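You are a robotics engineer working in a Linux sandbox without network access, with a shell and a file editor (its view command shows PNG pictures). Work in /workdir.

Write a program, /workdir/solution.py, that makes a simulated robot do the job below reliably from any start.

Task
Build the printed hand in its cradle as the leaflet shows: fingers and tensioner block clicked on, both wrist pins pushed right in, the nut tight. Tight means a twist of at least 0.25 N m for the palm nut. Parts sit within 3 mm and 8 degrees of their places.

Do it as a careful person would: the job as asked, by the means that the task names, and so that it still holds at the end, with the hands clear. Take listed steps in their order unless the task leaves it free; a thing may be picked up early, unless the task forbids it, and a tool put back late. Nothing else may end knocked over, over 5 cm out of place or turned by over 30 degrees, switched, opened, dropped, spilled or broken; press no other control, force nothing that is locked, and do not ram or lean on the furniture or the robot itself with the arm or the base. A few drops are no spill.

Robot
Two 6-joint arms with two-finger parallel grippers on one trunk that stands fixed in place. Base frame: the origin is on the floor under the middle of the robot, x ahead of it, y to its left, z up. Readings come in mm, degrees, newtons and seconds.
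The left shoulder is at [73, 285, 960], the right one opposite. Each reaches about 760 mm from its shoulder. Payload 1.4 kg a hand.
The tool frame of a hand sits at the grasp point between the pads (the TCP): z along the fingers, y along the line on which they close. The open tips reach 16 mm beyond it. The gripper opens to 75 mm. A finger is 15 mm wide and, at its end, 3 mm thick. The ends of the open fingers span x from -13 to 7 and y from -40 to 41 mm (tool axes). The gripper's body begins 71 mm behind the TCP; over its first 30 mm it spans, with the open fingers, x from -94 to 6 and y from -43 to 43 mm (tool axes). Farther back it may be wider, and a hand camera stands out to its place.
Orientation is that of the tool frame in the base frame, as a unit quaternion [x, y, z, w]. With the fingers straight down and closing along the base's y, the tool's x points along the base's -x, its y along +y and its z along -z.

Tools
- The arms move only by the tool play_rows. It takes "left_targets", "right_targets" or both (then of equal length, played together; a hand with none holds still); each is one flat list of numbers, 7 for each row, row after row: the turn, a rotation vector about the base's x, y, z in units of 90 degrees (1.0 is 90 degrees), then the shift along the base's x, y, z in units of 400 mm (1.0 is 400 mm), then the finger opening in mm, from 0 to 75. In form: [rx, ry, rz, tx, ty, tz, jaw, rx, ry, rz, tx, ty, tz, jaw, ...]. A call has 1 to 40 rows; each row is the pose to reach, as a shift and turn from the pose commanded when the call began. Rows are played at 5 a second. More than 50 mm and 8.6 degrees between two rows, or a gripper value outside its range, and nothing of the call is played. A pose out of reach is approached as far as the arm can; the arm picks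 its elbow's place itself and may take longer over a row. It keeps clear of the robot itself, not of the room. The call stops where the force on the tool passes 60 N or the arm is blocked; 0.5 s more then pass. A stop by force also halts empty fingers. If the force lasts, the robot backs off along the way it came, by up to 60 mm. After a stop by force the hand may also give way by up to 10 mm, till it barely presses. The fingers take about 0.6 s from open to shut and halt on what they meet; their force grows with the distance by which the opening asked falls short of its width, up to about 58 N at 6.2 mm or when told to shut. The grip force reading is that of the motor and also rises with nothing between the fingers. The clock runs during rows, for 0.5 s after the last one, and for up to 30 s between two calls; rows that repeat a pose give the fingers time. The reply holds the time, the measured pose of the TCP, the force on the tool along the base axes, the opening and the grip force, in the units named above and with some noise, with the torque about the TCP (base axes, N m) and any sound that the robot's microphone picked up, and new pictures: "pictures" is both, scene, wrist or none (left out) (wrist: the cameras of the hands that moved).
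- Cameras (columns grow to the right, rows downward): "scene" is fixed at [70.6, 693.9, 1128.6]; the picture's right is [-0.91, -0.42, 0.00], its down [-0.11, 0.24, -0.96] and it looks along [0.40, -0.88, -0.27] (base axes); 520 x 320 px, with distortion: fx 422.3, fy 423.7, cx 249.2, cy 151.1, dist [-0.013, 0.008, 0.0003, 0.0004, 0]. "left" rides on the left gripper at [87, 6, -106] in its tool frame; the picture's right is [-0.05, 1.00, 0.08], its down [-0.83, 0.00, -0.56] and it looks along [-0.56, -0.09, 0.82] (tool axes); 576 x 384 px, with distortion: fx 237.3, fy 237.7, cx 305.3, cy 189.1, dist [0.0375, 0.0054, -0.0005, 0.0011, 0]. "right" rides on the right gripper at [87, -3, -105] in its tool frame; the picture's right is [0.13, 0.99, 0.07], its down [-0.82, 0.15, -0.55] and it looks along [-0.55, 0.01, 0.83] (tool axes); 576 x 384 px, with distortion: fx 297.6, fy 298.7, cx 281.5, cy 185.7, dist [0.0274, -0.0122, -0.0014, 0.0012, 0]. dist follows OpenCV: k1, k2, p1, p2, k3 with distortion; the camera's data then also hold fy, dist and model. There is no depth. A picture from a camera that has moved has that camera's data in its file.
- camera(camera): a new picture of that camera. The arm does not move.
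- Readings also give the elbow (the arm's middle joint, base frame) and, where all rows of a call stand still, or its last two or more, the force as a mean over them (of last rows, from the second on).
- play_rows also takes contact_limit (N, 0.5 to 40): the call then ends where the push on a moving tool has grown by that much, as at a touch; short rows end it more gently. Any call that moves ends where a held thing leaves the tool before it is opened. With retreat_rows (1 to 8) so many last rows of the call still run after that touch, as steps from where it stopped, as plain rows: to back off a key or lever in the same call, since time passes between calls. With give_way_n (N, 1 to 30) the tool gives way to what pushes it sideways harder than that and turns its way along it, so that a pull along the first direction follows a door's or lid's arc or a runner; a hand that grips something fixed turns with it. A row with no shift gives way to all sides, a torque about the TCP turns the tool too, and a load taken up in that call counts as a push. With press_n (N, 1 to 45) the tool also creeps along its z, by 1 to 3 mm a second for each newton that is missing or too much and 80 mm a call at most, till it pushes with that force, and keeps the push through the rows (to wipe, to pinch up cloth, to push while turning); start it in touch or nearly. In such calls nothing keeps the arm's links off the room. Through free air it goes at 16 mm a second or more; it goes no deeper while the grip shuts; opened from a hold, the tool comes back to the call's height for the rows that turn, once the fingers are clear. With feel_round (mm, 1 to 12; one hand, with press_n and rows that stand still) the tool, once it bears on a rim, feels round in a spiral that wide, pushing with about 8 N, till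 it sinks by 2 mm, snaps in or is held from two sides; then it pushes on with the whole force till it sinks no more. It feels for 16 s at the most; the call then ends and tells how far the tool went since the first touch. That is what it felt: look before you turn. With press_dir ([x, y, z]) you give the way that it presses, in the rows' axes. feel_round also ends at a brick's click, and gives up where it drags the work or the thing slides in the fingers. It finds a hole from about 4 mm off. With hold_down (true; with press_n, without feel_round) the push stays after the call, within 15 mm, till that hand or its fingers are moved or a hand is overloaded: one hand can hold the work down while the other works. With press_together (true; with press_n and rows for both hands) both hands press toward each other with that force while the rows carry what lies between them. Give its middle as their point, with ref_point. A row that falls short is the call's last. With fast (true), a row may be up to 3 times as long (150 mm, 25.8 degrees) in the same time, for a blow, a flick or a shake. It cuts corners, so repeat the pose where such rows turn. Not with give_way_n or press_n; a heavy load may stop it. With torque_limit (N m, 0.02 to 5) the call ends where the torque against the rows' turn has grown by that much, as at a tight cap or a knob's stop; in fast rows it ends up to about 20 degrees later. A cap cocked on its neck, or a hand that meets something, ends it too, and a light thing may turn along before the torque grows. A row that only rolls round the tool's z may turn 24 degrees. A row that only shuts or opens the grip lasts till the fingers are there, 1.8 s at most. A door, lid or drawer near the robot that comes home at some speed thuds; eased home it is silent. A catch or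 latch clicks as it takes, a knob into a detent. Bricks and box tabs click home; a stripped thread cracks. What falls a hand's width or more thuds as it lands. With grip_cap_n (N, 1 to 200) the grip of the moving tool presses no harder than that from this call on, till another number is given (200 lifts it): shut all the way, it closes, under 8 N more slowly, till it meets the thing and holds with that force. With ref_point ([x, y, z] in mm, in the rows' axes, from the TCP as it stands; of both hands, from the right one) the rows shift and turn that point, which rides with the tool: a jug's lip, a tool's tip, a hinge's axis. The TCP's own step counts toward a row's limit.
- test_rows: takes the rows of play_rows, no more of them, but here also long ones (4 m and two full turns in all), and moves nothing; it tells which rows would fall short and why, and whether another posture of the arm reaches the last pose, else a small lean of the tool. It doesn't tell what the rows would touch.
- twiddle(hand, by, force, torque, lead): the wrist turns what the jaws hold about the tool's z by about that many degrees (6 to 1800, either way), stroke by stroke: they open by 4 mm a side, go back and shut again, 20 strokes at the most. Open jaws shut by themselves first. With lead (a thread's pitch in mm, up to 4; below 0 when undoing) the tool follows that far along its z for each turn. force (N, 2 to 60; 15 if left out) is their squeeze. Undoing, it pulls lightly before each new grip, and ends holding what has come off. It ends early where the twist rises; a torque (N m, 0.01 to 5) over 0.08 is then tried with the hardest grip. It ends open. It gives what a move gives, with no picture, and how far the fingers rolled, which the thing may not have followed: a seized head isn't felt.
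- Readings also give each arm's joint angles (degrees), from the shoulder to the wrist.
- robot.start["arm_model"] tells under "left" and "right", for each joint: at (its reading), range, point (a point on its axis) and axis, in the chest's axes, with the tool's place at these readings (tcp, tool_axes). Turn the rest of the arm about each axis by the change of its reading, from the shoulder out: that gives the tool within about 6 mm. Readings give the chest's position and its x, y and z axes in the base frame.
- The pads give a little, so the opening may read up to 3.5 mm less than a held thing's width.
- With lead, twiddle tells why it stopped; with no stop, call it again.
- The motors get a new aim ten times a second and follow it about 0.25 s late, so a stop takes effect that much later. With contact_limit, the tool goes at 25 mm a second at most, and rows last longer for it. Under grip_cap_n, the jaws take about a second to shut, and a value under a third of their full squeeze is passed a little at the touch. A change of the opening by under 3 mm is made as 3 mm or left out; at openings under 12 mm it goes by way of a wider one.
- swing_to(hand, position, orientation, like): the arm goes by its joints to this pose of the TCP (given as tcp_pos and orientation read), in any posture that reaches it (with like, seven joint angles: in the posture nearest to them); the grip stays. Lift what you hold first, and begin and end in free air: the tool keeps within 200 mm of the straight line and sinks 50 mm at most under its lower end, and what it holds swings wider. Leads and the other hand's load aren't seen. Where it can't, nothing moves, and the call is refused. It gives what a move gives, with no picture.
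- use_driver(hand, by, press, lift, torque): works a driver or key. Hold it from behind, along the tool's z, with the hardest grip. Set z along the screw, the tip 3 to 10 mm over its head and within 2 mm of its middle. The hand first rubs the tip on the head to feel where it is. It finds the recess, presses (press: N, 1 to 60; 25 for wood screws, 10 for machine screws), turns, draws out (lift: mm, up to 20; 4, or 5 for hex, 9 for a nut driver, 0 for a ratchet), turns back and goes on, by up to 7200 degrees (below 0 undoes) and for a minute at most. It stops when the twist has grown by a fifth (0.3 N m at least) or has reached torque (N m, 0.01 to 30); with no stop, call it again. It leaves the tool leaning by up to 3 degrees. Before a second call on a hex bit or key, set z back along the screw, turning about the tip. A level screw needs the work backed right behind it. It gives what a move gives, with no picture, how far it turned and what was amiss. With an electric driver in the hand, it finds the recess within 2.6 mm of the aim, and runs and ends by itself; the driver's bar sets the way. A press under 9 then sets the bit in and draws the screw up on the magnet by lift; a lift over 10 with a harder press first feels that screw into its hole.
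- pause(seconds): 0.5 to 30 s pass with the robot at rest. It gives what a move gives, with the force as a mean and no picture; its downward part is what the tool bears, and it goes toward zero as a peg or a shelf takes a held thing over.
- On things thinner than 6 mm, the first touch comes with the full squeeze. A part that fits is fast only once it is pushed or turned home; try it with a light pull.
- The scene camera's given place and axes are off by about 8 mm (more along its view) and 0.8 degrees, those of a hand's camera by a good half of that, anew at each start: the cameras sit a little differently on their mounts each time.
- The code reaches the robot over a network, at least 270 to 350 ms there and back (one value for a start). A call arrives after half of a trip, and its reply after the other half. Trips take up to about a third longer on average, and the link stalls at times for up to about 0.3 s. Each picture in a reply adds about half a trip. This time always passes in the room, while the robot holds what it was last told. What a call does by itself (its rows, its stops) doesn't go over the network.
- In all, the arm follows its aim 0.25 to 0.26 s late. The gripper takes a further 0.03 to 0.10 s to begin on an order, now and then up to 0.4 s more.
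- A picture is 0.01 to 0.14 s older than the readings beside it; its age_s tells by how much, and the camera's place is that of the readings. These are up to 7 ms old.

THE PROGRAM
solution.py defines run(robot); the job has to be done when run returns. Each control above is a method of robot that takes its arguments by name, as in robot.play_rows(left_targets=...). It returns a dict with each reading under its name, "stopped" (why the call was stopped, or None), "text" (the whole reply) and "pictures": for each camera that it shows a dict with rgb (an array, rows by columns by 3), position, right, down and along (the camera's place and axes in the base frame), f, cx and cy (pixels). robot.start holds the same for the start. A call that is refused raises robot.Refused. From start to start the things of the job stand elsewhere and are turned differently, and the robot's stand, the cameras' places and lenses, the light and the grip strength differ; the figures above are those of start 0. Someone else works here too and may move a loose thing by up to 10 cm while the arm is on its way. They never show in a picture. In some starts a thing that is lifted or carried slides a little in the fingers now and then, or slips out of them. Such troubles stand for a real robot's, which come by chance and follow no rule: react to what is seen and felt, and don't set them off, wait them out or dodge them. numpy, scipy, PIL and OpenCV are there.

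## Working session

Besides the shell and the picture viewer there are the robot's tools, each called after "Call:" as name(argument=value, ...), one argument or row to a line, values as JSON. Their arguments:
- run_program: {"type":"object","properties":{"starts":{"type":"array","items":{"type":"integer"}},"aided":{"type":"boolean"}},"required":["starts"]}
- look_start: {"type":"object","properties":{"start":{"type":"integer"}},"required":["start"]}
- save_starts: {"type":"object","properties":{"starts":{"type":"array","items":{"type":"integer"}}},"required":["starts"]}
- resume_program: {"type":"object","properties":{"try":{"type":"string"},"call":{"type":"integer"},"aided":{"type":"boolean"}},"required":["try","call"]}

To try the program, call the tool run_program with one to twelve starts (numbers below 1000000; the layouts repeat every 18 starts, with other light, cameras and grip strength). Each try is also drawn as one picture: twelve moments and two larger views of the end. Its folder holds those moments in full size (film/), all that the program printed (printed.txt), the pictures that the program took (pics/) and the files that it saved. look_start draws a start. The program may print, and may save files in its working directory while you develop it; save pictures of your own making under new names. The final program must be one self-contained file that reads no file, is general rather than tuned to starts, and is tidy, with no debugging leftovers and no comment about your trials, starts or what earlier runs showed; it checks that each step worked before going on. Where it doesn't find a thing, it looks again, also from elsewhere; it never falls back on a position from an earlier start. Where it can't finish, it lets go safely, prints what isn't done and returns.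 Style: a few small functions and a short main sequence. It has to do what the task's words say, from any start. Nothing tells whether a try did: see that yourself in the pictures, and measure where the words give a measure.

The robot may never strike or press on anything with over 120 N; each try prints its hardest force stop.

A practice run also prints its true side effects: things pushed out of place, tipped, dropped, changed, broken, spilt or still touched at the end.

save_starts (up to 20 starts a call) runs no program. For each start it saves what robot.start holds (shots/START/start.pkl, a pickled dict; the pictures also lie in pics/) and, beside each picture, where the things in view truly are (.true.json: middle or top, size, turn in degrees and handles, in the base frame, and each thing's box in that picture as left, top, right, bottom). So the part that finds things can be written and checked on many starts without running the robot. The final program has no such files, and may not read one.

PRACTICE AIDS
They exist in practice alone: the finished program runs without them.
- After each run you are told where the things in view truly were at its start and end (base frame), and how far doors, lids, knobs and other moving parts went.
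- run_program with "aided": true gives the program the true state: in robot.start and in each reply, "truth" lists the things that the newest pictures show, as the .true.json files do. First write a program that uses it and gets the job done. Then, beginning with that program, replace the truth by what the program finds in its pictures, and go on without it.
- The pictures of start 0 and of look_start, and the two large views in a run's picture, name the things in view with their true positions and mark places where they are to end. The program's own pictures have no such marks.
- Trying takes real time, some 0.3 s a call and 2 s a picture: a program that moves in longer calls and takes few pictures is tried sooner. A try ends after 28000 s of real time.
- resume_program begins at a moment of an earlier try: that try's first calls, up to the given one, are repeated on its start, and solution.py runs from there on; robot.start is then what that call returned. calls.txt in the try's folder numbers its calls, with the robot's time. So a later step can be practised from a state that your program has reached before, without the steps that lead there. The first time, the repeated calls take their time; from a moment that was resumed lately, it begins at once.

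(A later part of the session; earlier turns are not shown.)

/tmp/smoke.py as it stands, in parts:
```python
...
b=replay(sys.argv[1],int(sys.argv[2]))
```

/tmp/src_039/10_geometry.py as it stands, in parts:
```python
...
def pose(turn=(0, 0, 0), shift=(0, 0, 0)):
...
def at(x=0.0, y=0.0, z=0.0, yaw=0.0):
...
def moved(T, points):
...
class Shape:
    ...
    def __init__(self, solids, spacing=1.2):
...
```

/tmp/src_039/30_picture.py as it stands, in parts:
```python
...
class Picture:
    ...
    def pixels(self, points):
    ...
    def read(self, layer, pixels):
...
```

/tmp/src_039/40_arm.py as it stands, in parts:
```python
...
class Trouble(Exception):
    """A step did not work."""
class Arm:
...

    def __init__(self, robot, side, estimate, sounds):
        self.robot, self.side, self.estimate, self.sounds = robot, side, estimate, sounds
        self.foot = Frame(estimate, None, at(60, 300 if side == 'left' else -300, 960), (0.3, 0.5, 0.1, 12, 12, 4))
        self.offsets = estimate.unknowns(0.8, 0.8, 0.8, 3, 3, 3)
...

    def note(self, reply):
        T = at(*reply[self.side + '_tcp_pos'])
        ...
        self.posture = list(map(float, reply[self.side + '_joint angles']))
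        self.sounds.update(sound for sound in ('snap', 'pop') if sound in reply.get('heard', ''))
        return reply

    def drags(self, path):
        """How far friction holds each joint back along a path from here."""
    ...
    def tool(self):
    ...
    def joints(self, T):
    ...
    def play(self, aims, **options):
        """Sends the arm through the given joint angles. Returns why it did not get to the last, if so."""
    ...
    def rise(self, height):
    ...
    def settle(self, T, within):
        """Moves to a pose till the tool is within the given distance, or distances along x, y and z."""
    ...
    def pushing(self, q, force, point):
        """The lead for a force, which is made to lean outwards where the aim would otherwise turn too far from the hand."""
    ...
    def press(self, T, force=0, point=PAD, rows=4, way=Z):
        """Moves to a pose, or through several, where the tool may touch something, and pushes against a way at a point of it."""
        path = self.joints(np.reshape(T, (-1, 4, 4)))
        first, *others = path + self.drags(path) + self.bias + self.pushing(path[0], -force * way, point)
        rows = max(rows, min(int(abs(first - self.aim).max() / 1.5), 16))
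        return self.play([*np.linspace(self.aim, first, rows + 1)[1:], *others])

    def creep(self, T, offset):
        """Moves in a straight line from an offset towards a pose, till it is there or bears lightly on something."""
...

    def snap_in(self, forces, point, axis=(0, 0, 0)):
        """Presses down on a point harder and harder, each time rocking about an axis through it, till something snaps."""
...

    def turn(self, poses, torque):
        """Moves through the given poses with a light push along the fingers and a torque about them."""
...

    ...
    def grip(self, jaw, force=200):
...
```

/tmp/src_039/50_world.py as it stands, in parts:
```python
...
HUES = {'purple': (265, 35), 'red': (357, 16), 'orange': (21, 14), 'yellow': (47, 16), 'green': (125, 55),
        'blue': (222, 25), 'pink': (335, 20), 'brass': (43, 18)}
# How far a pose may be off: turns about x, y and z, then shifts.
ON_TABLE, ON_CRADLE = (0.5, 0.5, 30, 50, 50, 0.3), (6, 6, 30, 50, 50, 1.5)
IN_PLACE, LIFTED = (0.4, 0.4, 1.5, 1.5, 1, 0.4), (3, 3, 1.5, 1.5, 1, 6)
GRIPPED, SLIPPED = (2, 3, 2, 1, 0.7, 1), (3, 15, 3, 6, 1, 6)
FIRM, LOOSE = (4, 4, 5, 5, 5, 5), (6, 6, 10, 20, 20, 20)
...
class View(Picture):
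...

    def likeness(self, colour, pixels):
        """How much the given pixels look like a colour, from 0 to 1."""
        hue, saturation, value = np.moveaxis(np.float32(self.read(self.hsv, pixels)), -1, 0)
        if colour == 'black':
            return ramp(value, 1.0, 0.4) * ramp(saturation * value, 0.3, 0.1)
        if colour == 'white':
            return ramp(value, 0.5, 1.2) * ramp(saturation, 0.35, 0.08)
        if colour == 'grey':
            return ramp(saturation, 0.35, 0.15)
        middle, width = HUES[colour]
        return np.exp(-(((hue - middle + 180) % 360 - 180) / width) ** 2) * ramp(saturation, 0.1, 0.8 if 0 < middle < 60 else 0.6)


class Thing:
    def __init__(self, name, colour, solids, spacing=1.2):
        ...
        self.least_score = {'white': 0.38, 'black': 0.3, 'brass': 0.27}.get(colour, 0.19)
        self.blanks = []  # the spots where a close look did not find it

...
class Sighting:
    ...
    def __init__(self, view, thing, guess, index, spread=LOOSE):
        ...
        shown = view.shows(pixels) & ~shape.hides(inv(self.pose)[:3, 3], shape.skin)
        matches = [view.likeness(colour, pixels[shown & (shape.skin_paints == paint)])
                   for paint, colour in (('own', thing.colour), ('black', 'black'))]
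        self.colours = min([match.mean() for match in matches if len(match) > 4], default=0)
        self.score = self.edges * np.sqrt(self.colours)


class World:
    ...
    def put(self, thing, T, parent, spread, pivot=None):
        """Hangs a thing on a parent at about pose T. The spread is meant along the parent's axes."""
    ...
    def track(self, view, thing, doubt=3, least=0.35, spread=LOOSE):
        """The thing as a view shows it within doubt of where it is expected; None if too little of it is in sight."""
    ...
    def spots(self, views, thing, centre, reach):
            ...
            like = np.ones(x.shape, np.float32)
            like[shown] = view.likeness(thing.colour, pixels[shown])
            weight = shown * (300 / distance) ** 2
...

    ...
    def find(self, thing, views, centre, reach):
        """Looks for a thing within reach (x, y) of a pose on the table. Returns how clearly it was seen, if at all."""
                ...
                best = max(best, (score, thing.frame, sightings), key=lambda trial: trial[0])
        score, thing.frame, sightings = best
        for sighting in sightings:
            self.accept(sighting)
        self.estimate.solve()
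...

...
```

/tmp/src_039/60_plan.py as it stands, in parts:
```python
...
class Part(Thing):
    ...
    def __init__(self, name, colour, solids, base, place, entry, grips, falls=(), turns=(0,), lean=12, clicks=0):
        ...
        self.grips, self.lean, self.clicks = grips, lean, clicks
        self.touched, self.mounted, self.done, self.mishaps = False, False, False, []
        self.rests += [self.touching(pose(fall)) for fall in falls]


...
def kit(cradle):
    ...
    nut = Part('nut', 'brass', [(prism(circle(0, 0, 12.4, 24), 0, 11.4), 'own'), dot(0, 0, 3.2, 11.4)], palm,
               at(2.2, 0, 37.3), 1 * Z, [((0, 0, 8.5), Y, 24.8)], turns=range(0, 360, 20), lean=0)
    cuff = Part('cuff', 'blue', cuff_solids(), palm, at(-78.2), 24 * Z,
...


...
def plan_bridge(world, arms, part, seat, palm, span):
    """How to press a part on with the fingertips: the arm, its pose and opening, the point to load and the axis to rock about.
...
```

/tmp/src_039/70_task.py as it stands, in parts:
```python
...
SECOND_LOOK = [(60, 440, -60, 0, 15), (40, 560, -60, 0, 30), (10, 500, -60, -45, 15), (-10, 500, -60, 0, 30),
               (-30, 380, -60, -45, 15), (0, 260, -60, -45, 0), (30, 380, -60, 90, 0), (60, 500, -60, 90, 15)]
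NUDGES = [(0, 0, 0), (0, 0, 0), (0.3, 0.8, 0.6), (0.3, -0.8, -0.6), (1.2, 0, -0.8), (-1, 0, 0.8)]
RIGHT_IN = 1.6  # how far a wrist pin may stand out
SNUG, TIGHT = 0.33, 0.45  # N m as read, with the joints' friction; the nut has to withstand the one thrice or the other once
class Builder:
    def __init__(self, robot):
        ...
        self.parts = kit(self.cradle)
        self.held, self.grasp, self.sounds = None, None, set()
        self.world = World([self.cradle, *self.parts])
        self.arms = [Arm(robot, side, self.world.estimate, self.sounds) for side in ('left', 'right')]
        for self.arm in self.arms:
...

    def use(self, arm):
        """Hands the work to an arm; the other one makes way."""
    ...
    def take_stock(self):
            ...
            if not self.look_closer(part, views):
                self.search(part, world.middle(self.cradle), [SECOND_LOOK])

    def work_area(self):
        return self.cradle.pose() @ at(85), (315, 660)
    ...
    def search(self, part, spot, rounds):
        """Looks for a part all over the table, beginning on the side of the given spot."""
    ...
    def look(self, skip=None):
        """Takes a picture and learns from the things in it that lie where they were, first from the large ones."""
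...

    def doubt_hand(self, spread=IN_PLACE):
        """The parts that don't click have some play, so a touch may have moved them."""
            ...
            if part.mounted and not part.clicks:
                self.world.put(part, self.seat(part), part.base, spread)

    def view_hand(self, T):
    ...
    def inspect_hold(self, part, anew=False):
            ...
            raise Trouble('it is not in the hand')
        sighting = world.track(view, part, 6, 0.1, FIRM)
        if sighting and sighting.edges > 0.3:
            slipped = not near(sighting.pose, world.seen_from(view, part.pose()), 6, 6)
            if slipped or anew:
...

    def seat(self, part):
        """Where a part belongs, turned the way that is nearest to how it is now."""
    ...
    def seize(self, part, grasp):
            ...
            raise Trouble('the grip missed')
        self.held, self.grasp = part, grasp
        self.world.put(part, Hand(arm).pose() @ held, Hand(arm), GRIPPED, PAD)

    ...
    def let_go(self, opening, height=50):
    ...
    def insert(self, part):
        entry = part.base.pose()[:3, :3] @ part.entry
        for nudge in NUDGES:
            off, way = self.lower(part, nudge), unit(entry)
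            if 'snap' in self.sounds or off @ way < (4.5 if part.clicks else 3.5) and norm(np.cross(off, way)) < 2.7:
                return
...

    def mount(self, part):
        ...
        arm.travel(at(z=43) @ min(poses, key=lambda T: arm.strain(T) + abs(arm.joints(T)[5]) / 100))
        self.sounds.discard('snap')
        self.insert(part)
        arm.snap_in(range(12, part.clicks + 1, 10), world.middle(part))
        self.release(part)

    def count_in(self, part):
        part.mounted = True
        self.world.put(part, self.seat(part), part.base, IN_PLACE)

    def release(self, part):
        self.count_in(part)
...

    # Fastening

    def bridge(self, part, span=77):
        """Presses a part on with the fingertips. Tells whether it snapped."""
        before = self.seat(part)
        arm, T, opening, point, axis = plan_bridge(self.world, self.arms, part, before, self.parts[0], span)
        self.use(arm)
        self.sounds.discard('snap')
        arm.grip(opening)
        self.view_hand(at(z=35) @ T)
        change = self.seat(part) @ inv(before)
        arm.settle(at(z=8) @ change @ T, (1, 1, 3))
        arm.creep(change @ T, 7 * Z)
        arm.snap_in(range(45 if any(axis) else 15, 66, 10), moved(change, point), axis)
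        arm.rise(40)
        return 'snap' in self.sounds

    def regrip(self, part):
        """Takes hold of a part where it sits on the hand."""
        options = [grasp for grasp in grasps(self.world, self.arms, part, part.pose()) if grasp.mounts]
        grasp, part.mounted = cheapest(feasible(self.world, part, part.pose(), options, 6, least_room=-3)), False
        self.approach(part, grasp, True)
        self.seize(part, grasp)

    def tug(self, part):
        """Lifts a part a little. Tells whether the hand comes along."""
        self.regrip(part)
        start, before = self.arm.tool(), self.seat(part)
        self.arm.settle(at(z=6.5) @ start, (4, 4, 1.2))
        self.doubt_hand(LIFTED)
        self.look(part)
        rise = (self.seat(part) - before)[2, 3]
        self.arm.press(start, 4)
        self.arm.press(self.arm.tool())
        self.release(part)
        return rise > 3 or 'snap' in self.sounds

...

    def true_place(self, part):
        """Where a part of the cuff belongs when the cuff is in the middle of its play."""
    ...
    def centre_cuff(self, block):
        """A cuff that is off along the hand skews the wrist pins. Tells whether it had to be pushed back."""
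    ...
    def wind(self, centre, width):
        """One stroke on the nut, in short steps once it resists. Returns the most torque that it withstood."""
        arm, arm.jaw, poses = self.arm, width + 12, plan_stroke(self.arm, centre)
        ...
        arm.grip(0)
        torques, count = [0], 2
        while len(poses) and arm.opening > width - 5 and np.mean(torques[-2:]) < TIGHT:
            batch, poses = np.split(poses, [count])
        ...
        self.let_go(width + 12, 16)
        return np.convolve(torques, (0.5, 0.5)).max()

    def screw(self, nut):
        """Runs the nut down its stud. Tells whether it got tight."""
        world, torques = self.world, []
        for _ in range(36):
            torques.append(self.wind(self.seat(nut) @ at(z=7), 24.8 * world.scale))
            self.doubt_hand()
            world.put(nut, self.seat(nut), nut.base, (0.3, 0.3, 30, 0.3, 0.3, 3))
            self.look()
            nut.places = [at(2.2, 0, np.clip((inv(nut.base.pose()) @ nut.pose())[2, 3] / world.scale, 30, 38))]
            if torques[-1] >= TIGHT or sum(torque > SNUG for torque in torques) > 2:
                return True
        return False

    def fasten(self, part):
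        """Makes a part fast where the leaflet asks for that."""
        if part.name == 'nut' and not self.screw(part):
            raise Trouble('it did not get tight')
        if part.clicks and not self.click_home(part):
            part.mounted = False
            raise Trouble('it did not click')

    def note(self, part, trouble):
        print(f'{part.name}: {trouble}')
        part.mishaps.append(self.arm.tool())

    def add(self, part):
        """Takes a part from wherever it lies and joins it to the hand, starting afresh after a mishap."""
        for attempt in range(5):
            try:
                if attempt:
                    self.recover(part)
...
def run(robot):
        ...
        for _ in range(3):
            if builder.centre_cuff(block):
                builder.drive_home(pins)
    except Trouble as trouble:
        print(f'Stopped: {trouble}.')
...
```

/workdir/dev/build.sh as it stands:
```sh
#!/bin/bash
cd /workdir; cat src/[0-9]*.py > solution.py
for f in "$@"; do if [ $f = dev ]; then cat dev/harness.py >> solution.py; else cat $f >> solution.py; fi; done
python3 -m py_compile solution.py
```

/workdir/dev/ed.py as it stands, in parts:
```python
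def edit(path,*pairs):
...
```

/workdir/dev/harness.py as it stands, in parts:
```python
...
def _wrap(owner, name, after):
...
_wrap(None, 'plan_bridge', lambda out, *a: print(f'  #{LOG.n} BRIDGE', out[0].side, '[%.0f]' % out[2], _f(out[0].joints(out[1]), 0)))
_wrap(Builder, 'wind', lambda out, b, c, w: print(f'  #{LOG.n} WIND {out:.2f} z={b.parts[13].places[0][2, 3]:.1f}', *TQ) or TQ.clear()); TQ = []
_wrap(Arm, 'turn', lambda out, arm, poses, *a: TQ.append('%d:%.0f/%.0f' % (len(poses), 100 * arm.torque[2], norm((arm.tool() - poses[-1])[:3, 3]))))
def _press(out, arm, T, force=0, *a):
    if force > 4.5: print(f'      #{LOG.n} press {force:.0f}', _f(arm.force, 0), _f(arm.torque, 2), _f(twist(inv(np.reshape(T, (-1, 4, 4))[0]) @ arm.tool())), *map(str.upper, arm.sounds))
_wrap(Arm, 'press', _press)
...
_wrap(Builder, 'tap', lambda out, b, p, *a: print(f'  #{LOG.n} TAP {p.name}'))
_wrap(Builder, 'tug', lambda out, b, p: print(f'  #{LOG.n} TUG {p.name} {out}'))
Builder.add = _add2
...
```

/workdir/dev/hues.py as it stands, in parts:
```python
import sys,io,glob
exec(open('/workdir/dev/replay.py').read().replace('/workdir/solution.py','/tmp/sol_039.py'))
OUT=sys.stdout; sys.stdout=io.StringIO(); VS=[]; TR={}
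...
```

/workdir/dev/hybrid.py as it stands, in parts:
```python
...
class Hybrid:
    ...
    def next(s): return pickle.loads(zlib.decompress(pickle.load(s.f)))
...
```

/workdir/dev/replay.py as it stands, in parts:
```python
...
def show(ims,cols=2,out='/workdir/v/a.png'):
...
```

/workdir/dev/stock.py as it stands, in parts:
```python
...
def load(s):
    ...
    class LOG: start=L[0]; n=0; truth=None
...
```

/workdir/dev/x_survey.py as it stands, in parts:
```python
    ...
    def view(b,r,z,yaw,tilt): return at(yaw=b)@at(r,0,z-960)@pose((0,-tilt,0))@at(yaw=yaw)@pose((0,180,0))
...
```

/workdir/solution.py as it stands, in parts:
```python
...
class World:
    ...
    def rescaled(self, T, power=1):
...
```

```bash
cd /workdir; cat dev/ed.py; cat > /tmp/e1.py <<'EOF'
import sys; sys.path.insert(0,'/workdir/dev')
from ed import edit
edit('src/40_arm.py',
 ("""    def __init__(self, robot, side, estimate, sounds):
        self.robot, self.side, self.estimate, self.sounds = robot, side, estimate, sounds
""","""    def __init__(self, robot, side, estimate):
        self.robot, self.side, self.estimate = robot, side, estimate
        self.heard, self.catches = '', 0  # a catch snaps as it takes, and pops as it lets go
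"""),
 ("""        self.sounds.update(sound for sound in ('snap', 'pop') if sound in reply.get('heard', ''))
""","""        heard = reply.get('heard', '')
        self.heard, self.catches = self.heard + heard, self.catches + heard.count('snap') - heard.count('pop')
"""),
 ('''        """Moves to a pose, or through several, where the tool may touch something, and pushes against a way at a point of it."""
        path = self.joints(np.reshape(T, (-1, 4, 4)))
        first, *others = path + self.drags(path) + self.bias + self.pushing(path[0], -force * way, point)
        rows = max(rows, min(int(abs(first - self.aim).max() / 1.5), 16))
        return self.play([*np.linspace(self.aim, first, rows + 1)[1:], *others])
''','''        """Moves to a pose where the tool may touch something, and pushes against a way at a point of the tool."""
        q = self.joints(T)
        aim = q + self.drags([q])[0] + self.bias + self.pushing(q, -force * way, point)
        rows = max(rows, min(int(abs(aim - self.aim).max() / 1.5), 16))
        return self.play(np.linspace(self.aim, aim, rows + 1)[1:])
'''),
 (("    def snap_in(","    def turn("),'''    def snap_in(self, loads, point, axis=0 * Z):
        """Presses down on a point till something snaps, each load a force and a tilt about an axis. Returns how many it took."""
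        T, count, mishap = self.tool(), 0, None
        while count < len(loads) and 'snap' not in self.heard and not mishap:
            (force, tilt), count = loads[count], count + 1
            mishap = self.press(pose(tilt * axis, point) @ at(*-point) @ T, force, moved(inv(T), point))
        self.press(T)
        return count

'''))
edit('src/50_world.py',
 ("""'brass': (43, 18)}
""","""'brass': (43, 18)}
WARM, ANY_WARM = ('red', 'orange', 'yellow'), (20, 40)
"""),
 ('''    def likeness(self, colour, pixels):
        """How much the given pixels look like a colour, from 0 to 1."""''','''    def likeness(self, tint, pixels):
        """How much the given pixels look like a tint, from 0 to 1. A tint is a shade's name, or a hue and its spread."""'''),
 ("        if colour == 'black':\n","        if tint == 'black':\n"),
 ("        if colour == 'white':\n","        if tint == 'white':\n"),
 ("        if colour == 'grey':\n","        if tint == 'grey':\n"),
 ("middle, width = HUES[colour]","middle, width = tint"),
 ("0.8 if 0 < middle < 60","0.8 if 12 < middle < 70"),
 ("""        self.blanks = []  #""","""        self.tint, self.hues = HUES.get(colour, colour), []
        self.blanks = []  #"""),
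 ("""        matches = [view.likeness(colour, pixels[shown & (shape.skin_paints == paint)])
                   for paint, colour in (('own', thing.colour), ('black', 'black'))]
""","""        own, black = (pixels[shown & (shape.skin_paints == paint)] for paint in ('own', 'black'))
        matches = view.likeness(thing.tint, own), view.likeness('black', black)
        self.hues = (np.float32(view.read(view.hsv, own)[:, 0]) + 180) % 360 - 180
"""),
 ("view.likeness(thing.colour, pixels[shown])","view.likeness(thing.tint, pixels[shown])"),
 ("""        score, thing.frame, sightings = best
""","""        score, thing.frame, sightings = best
        thing.hues = [hue for sighting in sightings for hue in sighting.hues]
"""),
 ("IN_PLACE, LIFTED = (0.4, 0.4, 1.5, 1.5, 1, 0.4), (3, 3, 1.5, 1.5, 1, 6)","IN_PLACE, ON_STUD = (0.4, 0.4, 1.5, 1.5, 1, 0.4), (0.3, 0.3, 30, 0.3, 0.3, 3)"))
edit('src/60_plan.py',
 ("""        self.touched, self.mounted, self.done, self.mishaps = False, False, False, []
""","""        self.touched, self.mounted, self.done, self.mishaps = False, False, False, []
        self.loads = 0  # how many steps of pressing it took to click on
"""),
 ("""[((0, 0, 8.5), Y, 24.8)], turns=range(0, 360, 20), lean=0)""","""[((0, 0, 8.5), Y, 24.8), ((0, 0, 5.7), Z, 11.4)], [90 * Y], range(0, 360, 20), lean=0)"""))
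edit('src/70_task.py',
 ("""RIGHT_IN = 1.6""","""LOADS = [(15, -1), (25, -1), (35, -1)] + [(force, tilt) for force in (45, 58) for tilt in (-1, 0.5, 2, 3.5, 5)]
RIGHT_IN = 1.6"""),
 ("self.held, self.grasp, self.sounds = None, None, set()","self.held, self.grasp = None, None"),
 ("self.world.estimate, self.sounds)","self.world.estimate)"),
 ("""                self.search(part, world.middle(self.cradle), [SECOND_LOOK])

""",'''                part.tint, part.blanks = ANY_WARM if part.colour in WARM else part.tint, []
                self.search(part, world.middle(self.cradle), [SECOND_LOOK])
        for kind in ('link', 'tip'):
            self.sort_by_hue(kind)

    def sort_by_hue(self, kind):
        """Red, orange and yellow vary so much that only the order of their hues tells which part is which."""
        parts = [part for colour in WARM for part in self.parts if part.name == f'{colour} {kind}' and part.frame]
        finds = sorted(((np.median(part.hues), part.frame) for part in parts), key=lambda find: find[0])
        for part, (hue, frame) in zip(parts, finds):
            part.tint, part.frame = (hue, 16), frame

'''),
 ("""        sighting = world.track(view, part, 6, 0.1, FIRM)
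        if sighting and sighting.edges > 0.3:
            slipped""","""        sightings = filter(None, (world.track(view, part, doubt, 0.1, FIRM) for doubt in (0, 6)))
        sighting = max(sightings, key=lambda sighting: sighting.score, default=None)
        if sighting and sighting.edges > 0.3:
            slipped"""),
 ("""        self.held, self.grasp = part, grasp
""","""        self.held, self.grasp, arm.heard = part, grasp, ''
"""),
 ("""        entry = part.base.pose()[:3, :3] @ part.entry
        for nudge""","""        entry, play = part.base.pose()[:3, :3] @ part.entry, 1.5 if part.name == 'nut' else 2.7
        for nudge"""),
 ("if 'snap' in self.sounds or off @ way < (4.5 if part.clicks else 3.5) and norm(np.cross(off, way)) < 2.7:",
  "if 'snap' in self.arm.heard or off @ way < (4.5 if part.clicks else 3.5) and norm(np.cross(off, way)) < play:"),
 ("""        self.sounds.discard('snap')
        self.insert(part)
        arm.snap_in(range(12, part.clicks + 1, 10), world.middle(part))
        self.release(part)
""","""        self.insert(part)
        arm.snap_in([(force, 0) for force in range(12, part.clicks + 1, 10)], world.middle(part))
        self.count_in(part)
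        self.let_go(self.grasp.width + 6)
        arm.grip(75)
        self.doubt_hand()
        self.look()
"""),
 (("    def release(","    def true_place("),'''    # Fastening

    def bridge(self, part, loads, span=77):
        """Presses a part on with the fingertips. Returns how many of the loads it took to make it snap, if it did."""
        before = self.seat(part)
        arm, T, opening, point, axis = plan_bridge(self.world, self.arms, part, before, self.parts[0], span)
        self.use(arm)
        arm.heard = ''
        arm.grip(opening)
        self.view_hand(at(z=35) @ T)
        change = self.seat(part) @ inv(before)
        arm.settle(at(z=8) @ change @ T, (1, 1, 3))
        arm.creep(change @ T, 7 * Z)
        count = arm.snap_in(loads, moved(change, point), axis)
        arm.rise(40)
        return max(count, 1) * ('snap' in arm.heard)

    def mend(self, part):
        """Work on a part may pry another one off, which is heard but doesn't show.

        So the clicked parts are pressed again, the nearest first, about as hard as each needed and then harder.
        """
        middle, tries = self.world.middle, collections.Counter([part])
        clicked = [other for other in self.parts if other.loads]
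        for _ in range(30):
            if sum(arm.catches for arm in self.arms) >= len(clicked):
                return
            other = min(clicked, key=lambda other: (tries[other], norm(middle(other) - middle(part))))
            self.bridge(other, LOADS[:other.loads + 1 + 3 * tries[other]])
            if 'pop' in self.arm.heard:
                part, tries = other, collections.Counter()
            tries[other] += 1
        raise Trouble('a part that popped off did not click on again')

'''),
 ('''Returns the most torque that it withstood."""''','''Returns the most torque that it withstood, if it is there."""'''),
 ("""        torques, count = [0], 2
""","""        torques, count, there = [0], 2, arm.opening > width / 2
"""),
 ("return np.convolve(torques, (0.5, 0.5)).max()","return np.convolve(torques, (0.5, 0.5)).max() if there else None"),
 (("    def screw(","    def note("),'''    def screw(self, nut):
        """Runs the nut down its stud till it is tight. One that hasn't taken the thread has to be put on afresh."""
        world, torques, top = self.world, [], nut.places
        while norm((nut.pose() - self.seat(nut))[:2, 3]) < 2 and (len(torques) < 14 or nut.places[0][2, 3] < 36.5):
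            torques.append(self.wind(self.seat(nut) @ at(z=7), 24.8 * world.scale))
            if torques[-1] is None:
                break
            self.doubt_hand()
            world.put(nut, self.seat(nut), nut.base, ON_STUD)
            self.look()
            nut.places = [at(2.2, 0, np.clip((inv(nut.base.pose()) @ nut.pose())[2, 3] / world.scale, 30, 38))]
            if torques[-1] >= TIGHT or sum(torque > SNUG for torque in torques) > 2:
                return
            if len(torques) > 35:
                raise Trouble('it did not get tight')
        nut.places, nut.mounted = top, False
        raise Trouble('it missed the thread')

    def fasten(self, part):
        """Makes a part fast where the leaflet asks for that, and sees to it that the earlier ones still are."""
        if part.name == 'nut':
            self.screw(part)
        if part.clicks and not part.loads:
            part.loads = 3 * ('snap' in self.arm.heard) or self.bridge(part, LOADS) or self.bridge(part, LOADS, 58)
            part.mounted = part.loads > 0
        self.mend(part)
        if not part.mounted:
            raise Trouble('it did not click')

'''),
 ('''    def doubt_hand(self, spread=IN_PLACE):''','''    def doubt_hand(self):'''),
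 ("self.world.put(part, self.seat(part), part.base, spread)","self.world.put(part, self.seat(part), part.base, IN_PLACE)"),
 ("""            if builder.centre_cuff(block):
""","""            if builder.centre_cuff(block):
                builder.mend(block)
"""))
edit('dev/harness.py',
 ("_wrap(Builder, 'tug', lambda out, b, p: print(f'  #{LOG.n} TUG {p.name} {out}'))","_wrap(Builder, 'bridge', lambda out, b, p, loads, *a: print(f'  #{LOG.n} BRIDGED {p.name} {out}/{len(loads)} {b.arm.heard}'))\n_wrap(Builder, 'sort_by_hue', lambda out, b, k: print('HUES', k, *['%s %.0f>%.0f' % (p.colour, np.median(p.hues), p.tint[0]) for p in b.parts if k in p.name and p.frame]))"),
 ("*map(str.upper, arm.sounds)","arm.heard.upper()"),
 ("WIND {out:.2f}","WIND {-1 if out is None else out:.2f}"))
EOF
python3 /tmp/e1.py; grep -n "def around" -A4 src/10_geometry.py; grep -n "def read" -A6 src/30_picture.py; grep -n "sounds\|LIFTED\|release\|regrip" src/*.py dev/harness.py; cat /tmp/smoke.py; cat dev/replay.py; cat dev/stock.py; cat dev/t_fall.py
```

```text
def edit(path,*pairs):
    path='/workdir/'+path; s=open(path).read()
    for old,new in pairs:
        if isinstance(old,tuple):
            a=s.index(old[0]); b=s.index(old[1],a) if old[1] else len(s); s=s[:a]+new+s[b:]
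        else:
            assert s.count(old)==1,(path,old,s.count(old)); s=s.replace(old,new)
    open(path,'w').write(s)
75:def around(reach, step):
76-    return np.arange(-round(reach / step), round(reach / step) + 1) * step
77-
78-
79-# ---------------------------------------------------------------- solids
24:    def read(self, layer, pixels):
25-        nearest = np.clip(np.rint(pixels), 0, self.size - 1).astype(int)
26-        return layer[nearest[..., 1], nearest[..., 0]]
27-
28-    def shows(self, pixels):
29-        return self.read(self.free, pixels)
30-
import sys
exec(open('/workdir/dev/replay.py').read())
b=replay(sys.argv[1],int(sys.argv[2]))
# offline replay of a logged run with the current solution.py (dev build). b=replay('008_start18', 38) stops before call 39.
import sys,pickle,json,zlib
exec(compile(open('/workdir/solution.py').read(),'solution.py','exec'))
class Stop(BaseException): pass
def records(name):
    f=open(f'/workdir/runs/{name}/log.pkl','rb')
    while True:
        try: yield pickle.loads(zlib.decompress(pickle.load(f)))
        except EOFError: return
class Replay:
    replay=1
    class Refused(Exception): pass
    def __init__(s,name,last): s.it=records(name); s.start=next(s.it)[2]; s.n=0; s.last=last
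    nxt=None; prev=None
    def peek(s):
        if s.nxt is None:
            try: s.nxt=next(s.it)
            except StopIteration: raise Stop()
        return s.nxt
    def take(s):
        out=s.peek(); s.nxt=None; s.n+=1; LOG.n=s.n-1
        if s.n>s.last: raise Stop()
        if out[0]!='camera': s.prev=out[2]
        return out[2]
    def __getattr__(s,name):
        def call(**kw):
            if name=='camera':
                while s.peek()[0]!='camera': B.arm.note(s.take())
                return s.take()
            nm,k,r=s.peek()
            if 'grip_cap_n' in kw:
                while nm=='play_rows' and 'grip_cap_n' not in k: B.arm.note(s.take()); nm,k,r=s.peek()
            if nm==name and ('grip_cap_n' in k)==('grip_cap_n' in kw): return s.take()
            LOG.n=s.n-1
            return {**(s.prev or s.start),'stopped':None}
        return call
_init=Builder.__init__
def _init2(b,r): globals()['B']=b; _init(b,r)
Builder.__init__=_init2
_plan0=plan
def replay(name,last=10**9):
    import re
    R={int(m[0]):list(map(float,m[1].split())) for m in re.findall(r'#(\d+) t=\d+ PLAN.*relay \[(.*)\]',open(f'/workdir/runs/{name}/log.txt').read())}
    def plan2(*a):
        g,relay=_plan0(*a); r=R.get(LOG.n)
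        if relay is not None and r and norm(relay[:2,3]-r[:2])>3: relay=at(*r[:2],0,r[3]-yaw_of(relay))@at(*-relay[:2,3])@relay
        return g,relay
    globals()['plan']=plan2
    try: run(Replay(name,last))
    except Stop: pass
    return B
def overlay(w,view,things=None,k=2,crop=None,poses=None):
    im=cv2.resize(view.rgb.astype(np.uint8),None,fx=k,fy=k,interpolation=cv2.INTER_CUBIC)
    for t in things or w.things:
        if t.frame:
            seen=w.seen_from(view,t.pose()); idx,_=w.open_edges(view,t,seen)
            for u,v in (view.pixels(moved(seen,t.shape.points[idx]))+.5)*k-.5: im[min(int(round(v)),im.shape[0]-1),min(int(round(u)),im.shape[1]-1)]=(0,255,255)
    return im if crop is None else im[crop[1]*k:crop[3]*k,crop[0]*k:crop[2]*k]
def show(ims,cols=2,out='/workdir/v/a.png'):
    ims=list(ims); h=max(i.shape[0] for i in ims); w=max(i.shape[1] for i in ims)
    S=np.zeros((h*((len(ims)+cols-1)//cols),w*min(cols,len(ims)),3),np.uint8)
    for i,im in enumerate(ims): S[i//cols*h:i//cols*h+im.shape[0],i%cols*w:i%cols*w+im.shape[1]]=im
    cv2.imwrite(out,S[...,::-1])
# offline: rebuild a Builder from data/stock{S}.p (no pictures)
import sys,pickle,json
exec(compile(open('solution.py').read(),'solution.py','exec'))
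def load(s):
    global LOG
    L=pickle.load(open(f'runs/007_start{s}/log.pkl','rb'))
    class LOG: start=L[0]; n=0; truth=None
    b=Builder(LOG); w=b.world; D=pickle.load(open(f'data/stock{s}.p','rb'))
    w.estimate.x[:]=D['x'][:len(w.estimate.x)]
    w.things.append(Thing('leaflet','white',[(prism([(0,0),(155,277),(155,0)],-218,218,1)/w.scale,'own')],6))
    for t,T in zip(w.things,D['poses']):
        if T is not None: w.put(t,T,w.table,ON_TABLE)
    return b,w
def why(b,p,only=True):
  w=b.world
  for T in (b.cradle.pose()@w.rescaled(p.places[0]),p.pose()):
    for g in grasps(w,b.arms,p,T):
      if g.mounts or not only:
        P=tool_pose(g,T)
        if g.arm.strain(P)<1e9: print(g.arm.side,round(g.cost,1),g.arm.joints(P).round(),g.arm.strain(P).round(1),round(clearance(w,g.arm,P,g.width+4,p,T),1),round(clearance(w,g.arm,P,g.width+12,p,T),1),twist(g.hold)[3:],g.hold[:3,0].round(2))
    print()
def built(b,n):
    w=b.world
    for p in b.parts[:n]: w.put(p,b.cradle.pose()@w.rescaled(p.places[0]),b.cradle.frame,IN_PLACE)
def blockers(b,p,n=6,gap=8,slacks=None):
    w=b.world; T=p.pose(); out=[]
    slacks=slacks or [(r,0,y) for r in (-24,-12,0,12,24) for y in (-20,0,20)]
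    for g in grasps(w,b.arms,p,T,slacks):
        P=tool_pose(g,T); st=g.arm.strain(P)
        if st<1e9: out.append((clearance(w,g.arm,P,g.width+gap,p,T),st,g,P))
    out.sort(key=lambda o:-o[0]); things=w.things
    for c,st,g,P in out[:n]:
        w.things=[]; who=[('table/trunk',round(clearance(w,g.arm,P,g.width+gap,p,T),1))]
        for t in things:
            w.things=[t]; r=clearance(w,g.arm,P,g.width+gap,p,T)
            if r<min(1,who[0][1]-.06): who.append((t.name,round(r,1)))
        w.things=things
        print('  ',g.arm.side,'w%.0f'%g.width,g.slack,'z',P[:3,2].round(2),'x',P[:3,0].round(2),'st %.0f'%st,g.arm.joints(P).round(),[(a,float(x)) for a,x in who])
# offline: drop parts at random places/faces, follow the plans
exec(open('dev/stock.py').read())
import io; OUT=sys.stdout; sys.stdout=io.StringIO()
rng=np.random.default_rng(int(sys.argv[1])); N=int(sys.argv[2])
for s in map(int,sys.argv[3:]):
    b,w=load(s); out=[]
    for p in b.parts:
      T0=p.pose() if p.frame else b.cradle.pose()@at(0,-300)
      for n in range(N):
        p.touched=True; k=rng.integers(len(p.rests)); rest=p.rests[k]
        for _ in range(200):
            a=rng.uniform(0,1); xy=(1-a)*T0[:2,3]+a*b.cradle.pose()[:2,3]+rng.normal(0,40,2)
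            T=w.lying(p,at(*xy,800,rng.uniform(0,360))@rest,p.rests); pts=moved(T,np.vstack([p.shape.corners,p.shape.skin])*w.scale)
            if xy[0]>175 and all(t.shape.depths(moved(inv(t.pose()),pts)/w.scale).min()>-0.7 for t in w.things if t.frame and t is not p): break
        else: continue
        w.put(p,T,w.table,ON_TABLE); seq='%d%s:'%(k,'^'*int(w.floor(w.middle(p))>w.level)); t0=time.time()
        try:
            for j in range(6):
                g,relay=plan(w,b.arms,p,b.cradle); seq+=g.arm.side[0]
                if relay is None: break
                w.put(p,w.lying(p,relay,p.rests),w.table,ON_TABLE); seq+=str([r is nearest_rest(p.rests,relay) for r in p.rests].index(True))
            else: seq+='LOOP'
        except Trouble as t: seq+='FAIL'
        if seq[-4:] in ('FAIL','LOOP'): seq+='(%s %s)'%(p.name,_pose(inv(b.cradle.pose())@T)); pickle.dump((s,b.parts.index(p),T),open('/tmp/fail%d_%d.p'%(s,b.parts.index(p)),'wb'))
        out.append(seq)
      w.put(p,p.base.pose()@w.rescaled(p.places[0]),p.base,IN_PLACE)
    print(s,*out,'t=%.0f'%time.process_time(),flush=True,file=OUT)
```

```bash
cd /workdir; tail -n +13 /tmp/h1.txt; tail -n +12 /tmp/h2.txt; pkill -f dev/hues.py; dev/build.sh dev; (timeout 560 python3 /tmp/smoke.py 039_start122 716 > /tmp/s122.txt 2>&1 &) ; sed 's/for n in range(N):/for n in range(N*(p.name=="nut")):/' dev/t_fall.py > /tmp/t_fall_nut.py; timeout 250 python3 /tmp/t_fall_nut.py 1 6 18 19 20 21; timeout 250 python3 dev/t_all.py 20 21 30; sleep 20; grep -E "HUES|BRIDGED|Error|Trace|nut" /tmp/s122.txt | cut -c1-200; tail -5 /tmp/s122.txt | cut -c1-200
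```

```text
030_start48     7/  8 L60 |  22/ 23 L65 |  50/ 46 L62 |  12/ 12 L51 |  30/ 30 L54 |  50/ 47 L51
023_start50     5/  5 L60 |  22/ 22 L65 |  46/ 46 L62 |   7/  5 L51 |  23/ 22 L53 |  47/ 46 L50
023_start52     1/  2 L61 |  23/ 21 L65 |  46/ 44 L63 |  -2/ -3 L51 |  23/ 19 L54 |  49/ 44 L51
030_start47     4/  5 L61 |  25/ 25 L64 |  47/ 45 L62 |  -1/ -0 L50 |  20/ 19 L54 |  45/ 44 L50
023_start49    -3/ -1 L61 |  19/ 18 L65 |  48/ 43 L63 |  -8/ -7 L51 |  17/ 15 L53 |  46/ 44 L50
023_start51     6/  6 L60 |  22/ 22 L64 |  49/ 48 L62 |   9/  9 L51 |  25/ 25 L53 |  51/ 51 L50
18 0^:r 1:r0r 0:r 0:r0r 1:r0r 0^:r t=5
19 1:r0r 0:r 1:r0r 1:r0r 0:r 1:r0r t=10
20 0^:r 1^:r1r0r 0:r 1:r0r 1^:r0r 0:r t=18
21 1:r0r 1:r0r 1:r0r 0:r 0:r 0^:r t=23
20 r7 r6r2/R0,15 r3/R0,17 r2/R0,16 l0r2/R0,15 r3/R0,9 r0r2/R0,15 l0r2/R0,15 r2/R0,15 r2/R0,15 r6DRAGr5/R0,9 r4 r5 r1/238 r2/OR0,0,-1 r2 r2 r2/R0,9
21 r6 r3/R0,15 r2/R0,17 r2/R0,16 r3/R0,15 r2/R0,9 r2/R0,15 r2/R0,15 r0r2/R0,15 r2/R0,9 r9r2/R0,9 r9DRAGr6r3 r5 r1/245 l10r2/OR0,0,-1 r2 r5 ?/R0,9
30 l3r8r4 r4/R0,33 r0r4/R0,40 r4/R0,33 r0r4/L1,39 r3/R0,21 r6/R0,33 r0r7/R0,33 r0r9/R1,39 r9/L0,45 r4/L1,21 r2r2 l11DRAGl6r5 l6r3/238 l0r5/OR0,12,-1 l1r2 l0r12 r6/R0,9
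HUES link green 128>125 yellow 48>48 orange 23>23 red 9>9 purple -88>265
HUES tip green 125>125 yellow 48>48 orange 25>25 red 6>6 purple -88>265
  #186 BRIDGED green link 1/13 snap
Traceback (most recent call last):
KeyError: 'right'
ENOUGH Error
  File "solution.py", line 532, in photograph
    self.view = View(self, self.robot.camera(camera=self.side)['pictures'][self.side], self.opening)
                           ~~~~~~~~~~~~~~~~~~~~~~~~~~~~~~~~~~~~~~~~~~~~~~~^^^^^^^^^^^
KeyError: 'right'
ENOUGH Error
```

```bash
cd /workdir; grep -v "hold\|confirm" /tmp/s122.txt | tail -32 | cut -c1-170; grep PLAN runs/039_start122/log.txt | cut -c1-130 | head -20
```

```text
  #172 BRIDGE left [62] [-19 53 56 71 8 79]
    #184 play_rows F=[-2.8, 0.4, 39.3] w=61.3 heard: snap
      #184 press 15 [-3 0 39] [-0.06 -1.35 -0.02] [7.9 0.1 -1.2 1.4 -6.3 10.7] SNAP
  #186 BRIDGED green link 1/13 snap
  #186 FAST green link True real=53
#186 t=54 PLAN yellow link at [296 -193 742 -20 1] right cost 0 w 15 lean 12  relay [370 -65 742 15 0]
#206 t=55 PLAN yellow link at [370 -65 742 15 0] left cost 1 w 15 lean 12  
yellow link: the hand was held up
  #220 find yellow link 1v 0.00 NOT FOUND 
Traceback (most recent call last):
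  File "solution.py", line 1925, in _add2
    try: return _add(b, p)
                ~~~~^^^^^^
  File "solution.py", line 1819, in add
    self.recover(part)
    ~~~~~~~~~~~~^^^^^^
  File "solution.py", line 1614, in recover
    self.locate(part, world.middle(part))
    ~~~~~~~~~~~^^^^^^^^^^^^^^^^^^^^^^^^^^
  File "solution.py", line 1453, in locate
    if not (self.world.find(part, [self.arm.view], at(*spot), (reach, reach)) or self.circle_round(part, spot, reach)
                                                                                 ~~~~~~~~~~~~~~~~~^^^^^^^^^^^^^^^^^^^
  File "solution.py", line 1399, in circle_round
    views = self.survey(arm, [(bearing, distance, -60, roll, (distance - 220) / 10) for roll in (-70, 0, 70)])
  File "solution.py", line 1388, in survey
    views.append(arm.photograph())
                 ~~~~~~~~~~~~~~^^
  File "solution.py", line 532, in photograph
    self.view = View(self, self.robot.camera(camera=self.side)['pictures'][self.side], self.opening)
                           ~~~~~~~~~~~~~~~~~~~~~~~~~~~~~~~~~~~~~~~~~~~~~~~^^^^^^^^^^^
KeyError: 'right'
ENOUGH Error
#70 t=54 PLAN palm at [698 515 740 36 0] left cost 18 w 58 lean 48  relay [495 619 740 30 0]
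#87 t=55 PLAN palm at [495 619 741 30 0] left cost 12 w 13 lean 18  
#117 t=58 PLAN green link at [282 -27 741 134 0] right cost 0 w 15 lean 12  relay [361 5 741 60 0]
#138 t=59 PLAN green link at [361 5 741 60 0] left cost 1 w 15 lean 12  
#186 t=62 PLAN yellow link at [296 -193 742 -20 1] right cost 0 w 15 lean 12  relay [370 -65 742 15 0]
#206 t=63 PLAN yellow link at [370 -65 742 15 0] left cost 1 w 15 lean 12  
#237 t=66 PLAN orange link at [470 -76 742 -129 1] right cost 0 w 15 lean 12  relay [396 -39 741 -105 0]
#258 t=68 PLAN orange link at [396 -39 741 -105 0] left cost 1 w 15 lean 12  
#296 t=71 PLAN red link at [621 -82 741 120 0] right cost 10 w 53 lean 30  relay [404 -46 741 -135 0]
#320 t=73 PLAN red link at [404 -46 741 -135 0] left cost 1 w 15 lean 12  
#351 t=77 PLAN purple link at [482 372 741 15 1] left cost 1 w 15 lean 12  
#376 t=83 PLAN green tip at [590 -206 742 20 1] right cost 2 w 15 lean 24  relay [419 -54 741 -30 0]
#398 t=85 PLAN green tip at [419 -54 741 -30 0] left cost 2 w 15 lean 18  
#430 t=91 PLAN yellow tip at [404 577 742 -9 0] left cost 2 w 15 lean 17  
#466 t=98 PLAN orange tip at [316 334 741 -151 0] left cost 0 w 15 lean 6  relay [442 548 741 135 0]
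#482 t=102 PLAN orange tip at [442 548 741 135 0] left cost 2 w 15 lean 18  
#513 t=109 PLAN red tip at [297 -72 741 -114 0] left cost 2 w 15 lean 17  
#547 t=118 PLAN purple tip at [618 321 741 -91 2] left cost 6 w 37 lean 24  relay [459 377 741 15 0]
#567 t=123 PLAN purple tip at [459 377 741 15 0] left cost 1 w 15 lean 11  
#596 t=133 PLAN tendon bar at [629 582 742 61 2] left cost 14 w 44 lean 48  relay [510 560 741 0 0]
```

```bash
cd /workdir; grep -A8 "^#206" /tmp/s122.txt | cut -c1-170; echo; grep -A9 "^#206" runs/039_start122/log.txt | cut -c1-170; cat dev/hybrid.py; cat /tmp/only.py; cat dev/build.sh
```

```text
#206 t=55 PLAN yellow link at [370 -65 742 15 0] left cost 1 w 15 lean 12  
  #212 confirm True e=0.66 c=0.84 lat 0.5 ray -0.1 rot 0.9 | true [-0.7 -1.4 -0.7] -71 0
  #215 confirm True e=0.76 c=0.75 lat 0.2 ray -1.2 rot 0.6 | true [-0.9 -1.2 -0.6] -71 0
yellow link: the hand was held up
  #220 confirm False e=0.07 c=0.16 lat 10.0 ray -1.6 rot 0.4 | true [1.1 -4.2 49.5] -71 0
  #220 find yellow link 1v 0.00 NOT FOUND 
Traceback (most recent call last):
  File "solution.py", line 1925, in _add2
    try: return _add(b, p)

#206 t=63 PLAN yellow link at [370 -65 742 15 0] left cost 1 w 15 lean 12  
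  #212 confirm True e=0.66 c=0.84 lat 0.5 ray -0.1 rot 0.9 | true [-0.7 -1.4 -0.7] -71 0
  #215 confirm True e=0.76 c=0.75 lat 0.1 ray -1.2 rot 0.6 | true [-0.9 -1.3 -0.5] -71 0
  #220 hold w=14.3 e=0.68 c=0.64 lat 0.5 ray 0.5 rot 0.6 [0.5 0.1 -0.2 -0.8 0.1 -1.1] | true [-0.6 -0.9 -1.2] -71 0
  #222 hold w=14.3 e=0.71 c=0.76 lat 0.1 ray -0.7 rot 0.4 [0.4 0.4 -0.2 -0.8 0.1 -1.1] | true [-0.2 -0.4 -0.3] -92 1
  #224 hold w=14.3 e=0.72 c=0.78 lat 0.1 ray -0.4 rot 0.2 [0.4 0.3 -0.2 -0.7 0.1 -1.2] | true [0.2 -0.7 -0.7] -92 1
  #231 hold w=14.3 e=0.71 c=0.67 lat 0.1 ray -1.9 rot 0.4 [0.4 0.4 -0.2 -0.7 0.1 -1.2] | true [-0.1 -0.6 -0.7] -92 1
  #231 LOWER yellow link [0.0 -0.3 -0.2 0.3 -0.1 1.6] base [-0.1 -0.2 0.4 0.3 -0.7 0.2]
    #232 play_rows F=[-2.3, 0.3, 12.1] w=14.3 heard: snap
      #232 press 12 [-2 0 12] [-0.02 0.17 -0.03] [0.1 0.2 -0.0 1.5 -1.2 2.1] SNAP

class Stop(BaseException): pass
class Hybrid:
    def __init__(s, robot, name, last):
        s.robot, s.Refused, s.f, s.n, s.last, s.live = robot, robot.Refused, open(f'/workdir/runs/{name}/log.pkl', 'rb'), 0, last, False
        s.start = s.next()[2]
    def next(s): return pickle.loads(zlib.decompress(pickle.load(s.f)))
    def __getattr__(s, name):
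        def call(**kw):
            if s.live: return getattr(s.robot, name)(**kw)
            s.n += 1
            if s.n > s.last: s.live = True; raise Stop()
            nm, k, r = s.next(); assert nm == name
            return r
        return call
_run0, _runlog = _run, run
def _run(robot):
    try: _run0(robot)
    except Stop: print('LIVE'); experiment(B)
def _reply(name, n):
    f = open(f'/workdir/runs/{name}/log.pkl', 'rb')
    for _ in range(n + 1): z = pickle.load(f)
    return pickle.loads(zlib.decompress(z))[2]
def _gap(a, b): return np.median([min(norm(np.subtract(s['centre'], t['centre'])) for s in a['truth']) for t in b['truth']])
def run(robot):
    here = robot.camera(camera='scene')
    _runlog(Hybrid(robot, *min(RESUME, key=lambda p: min(_gap(_reply(p[0], 0), here), _gap(here, _reply(*p))))))
def snap(b, arm, *words):
    arm.photograph(); print('   PIC', LOG.n, [(t['name'][:9], *map(int, t['centre']), int(t['yaw']), t.get('tilt')) for t in LOG.truth if any(w in t['name'] for w in words) and norm(t['centre'] - arm.tool()[:3, 3]) < 110])
ONLY=('palm','cuff','wrist','block')
#!/bin/bash
cd /workdir; cat src/[0-9]*.py > solution.py
for f in "$@"; do if [ $f = dev ]; then cat dev/harness.py >> solution.py; else cat $f >> solution.py; fi; done
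python3 -m py_compile solution.py
```

```bash
cd /workdir; cat > /tmp/t_mock.py <<'EOF'
exec(open('dev/stock.py').read())
b,w=load(18)
for p in b.parts[:14]:
    w.put(p,p.base.pose()@w.rescaled(p.places[0]),p.base,IN_PLACE); p.mounted=True; p.loads=3*(p.clicks>0)
b.arm.catches=9; loose={b.parts[3]}
def bridge(part,loads,span=77):
    b.arm.heard=''
    if part in loose: loose.discard(part); b.arm.heard='snap'; b.arm.catches+=1
    if part is b.parts[7] and not hasattr(b,'once'): b.once=1; loose.add(b.parts[6]); b.arm.heard+='pop'; b.arm.catches-=1
    print(part.name,len(loads),b.arm.heard)
b.bridge=bridge; b.mend(b.parts[8])
nut=b.parts[13]; b.look=lambda *a:None
for seq in ([0.1,0.1,0.5],[0.1,None],[0.1]*50):
    it=iter(seq); b.wind=lambda *a:next(it); nut.mounted=True
    try: b.fasten(nut); print('tight')
    except Trouble as t: print(t,nut.mounted,len(list(it)))
EOF
python3 /tmp/t_mock.py; rm -rf /tmp/src_040; cp -r src /tmp/src_040; cp solution.py /tmp/sol_040.py; df -h /workdir | tail -1
```

```text
yellow tip 4 pop
orange tip 4 
green tip 4 snap
yellow link 4 
orange link 4 snap
  #0 FAST nut True real=1
tight
it missed the thread False 0
it missed the thread False 36
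/dev/vda        252G   20G   63G  24% /
```

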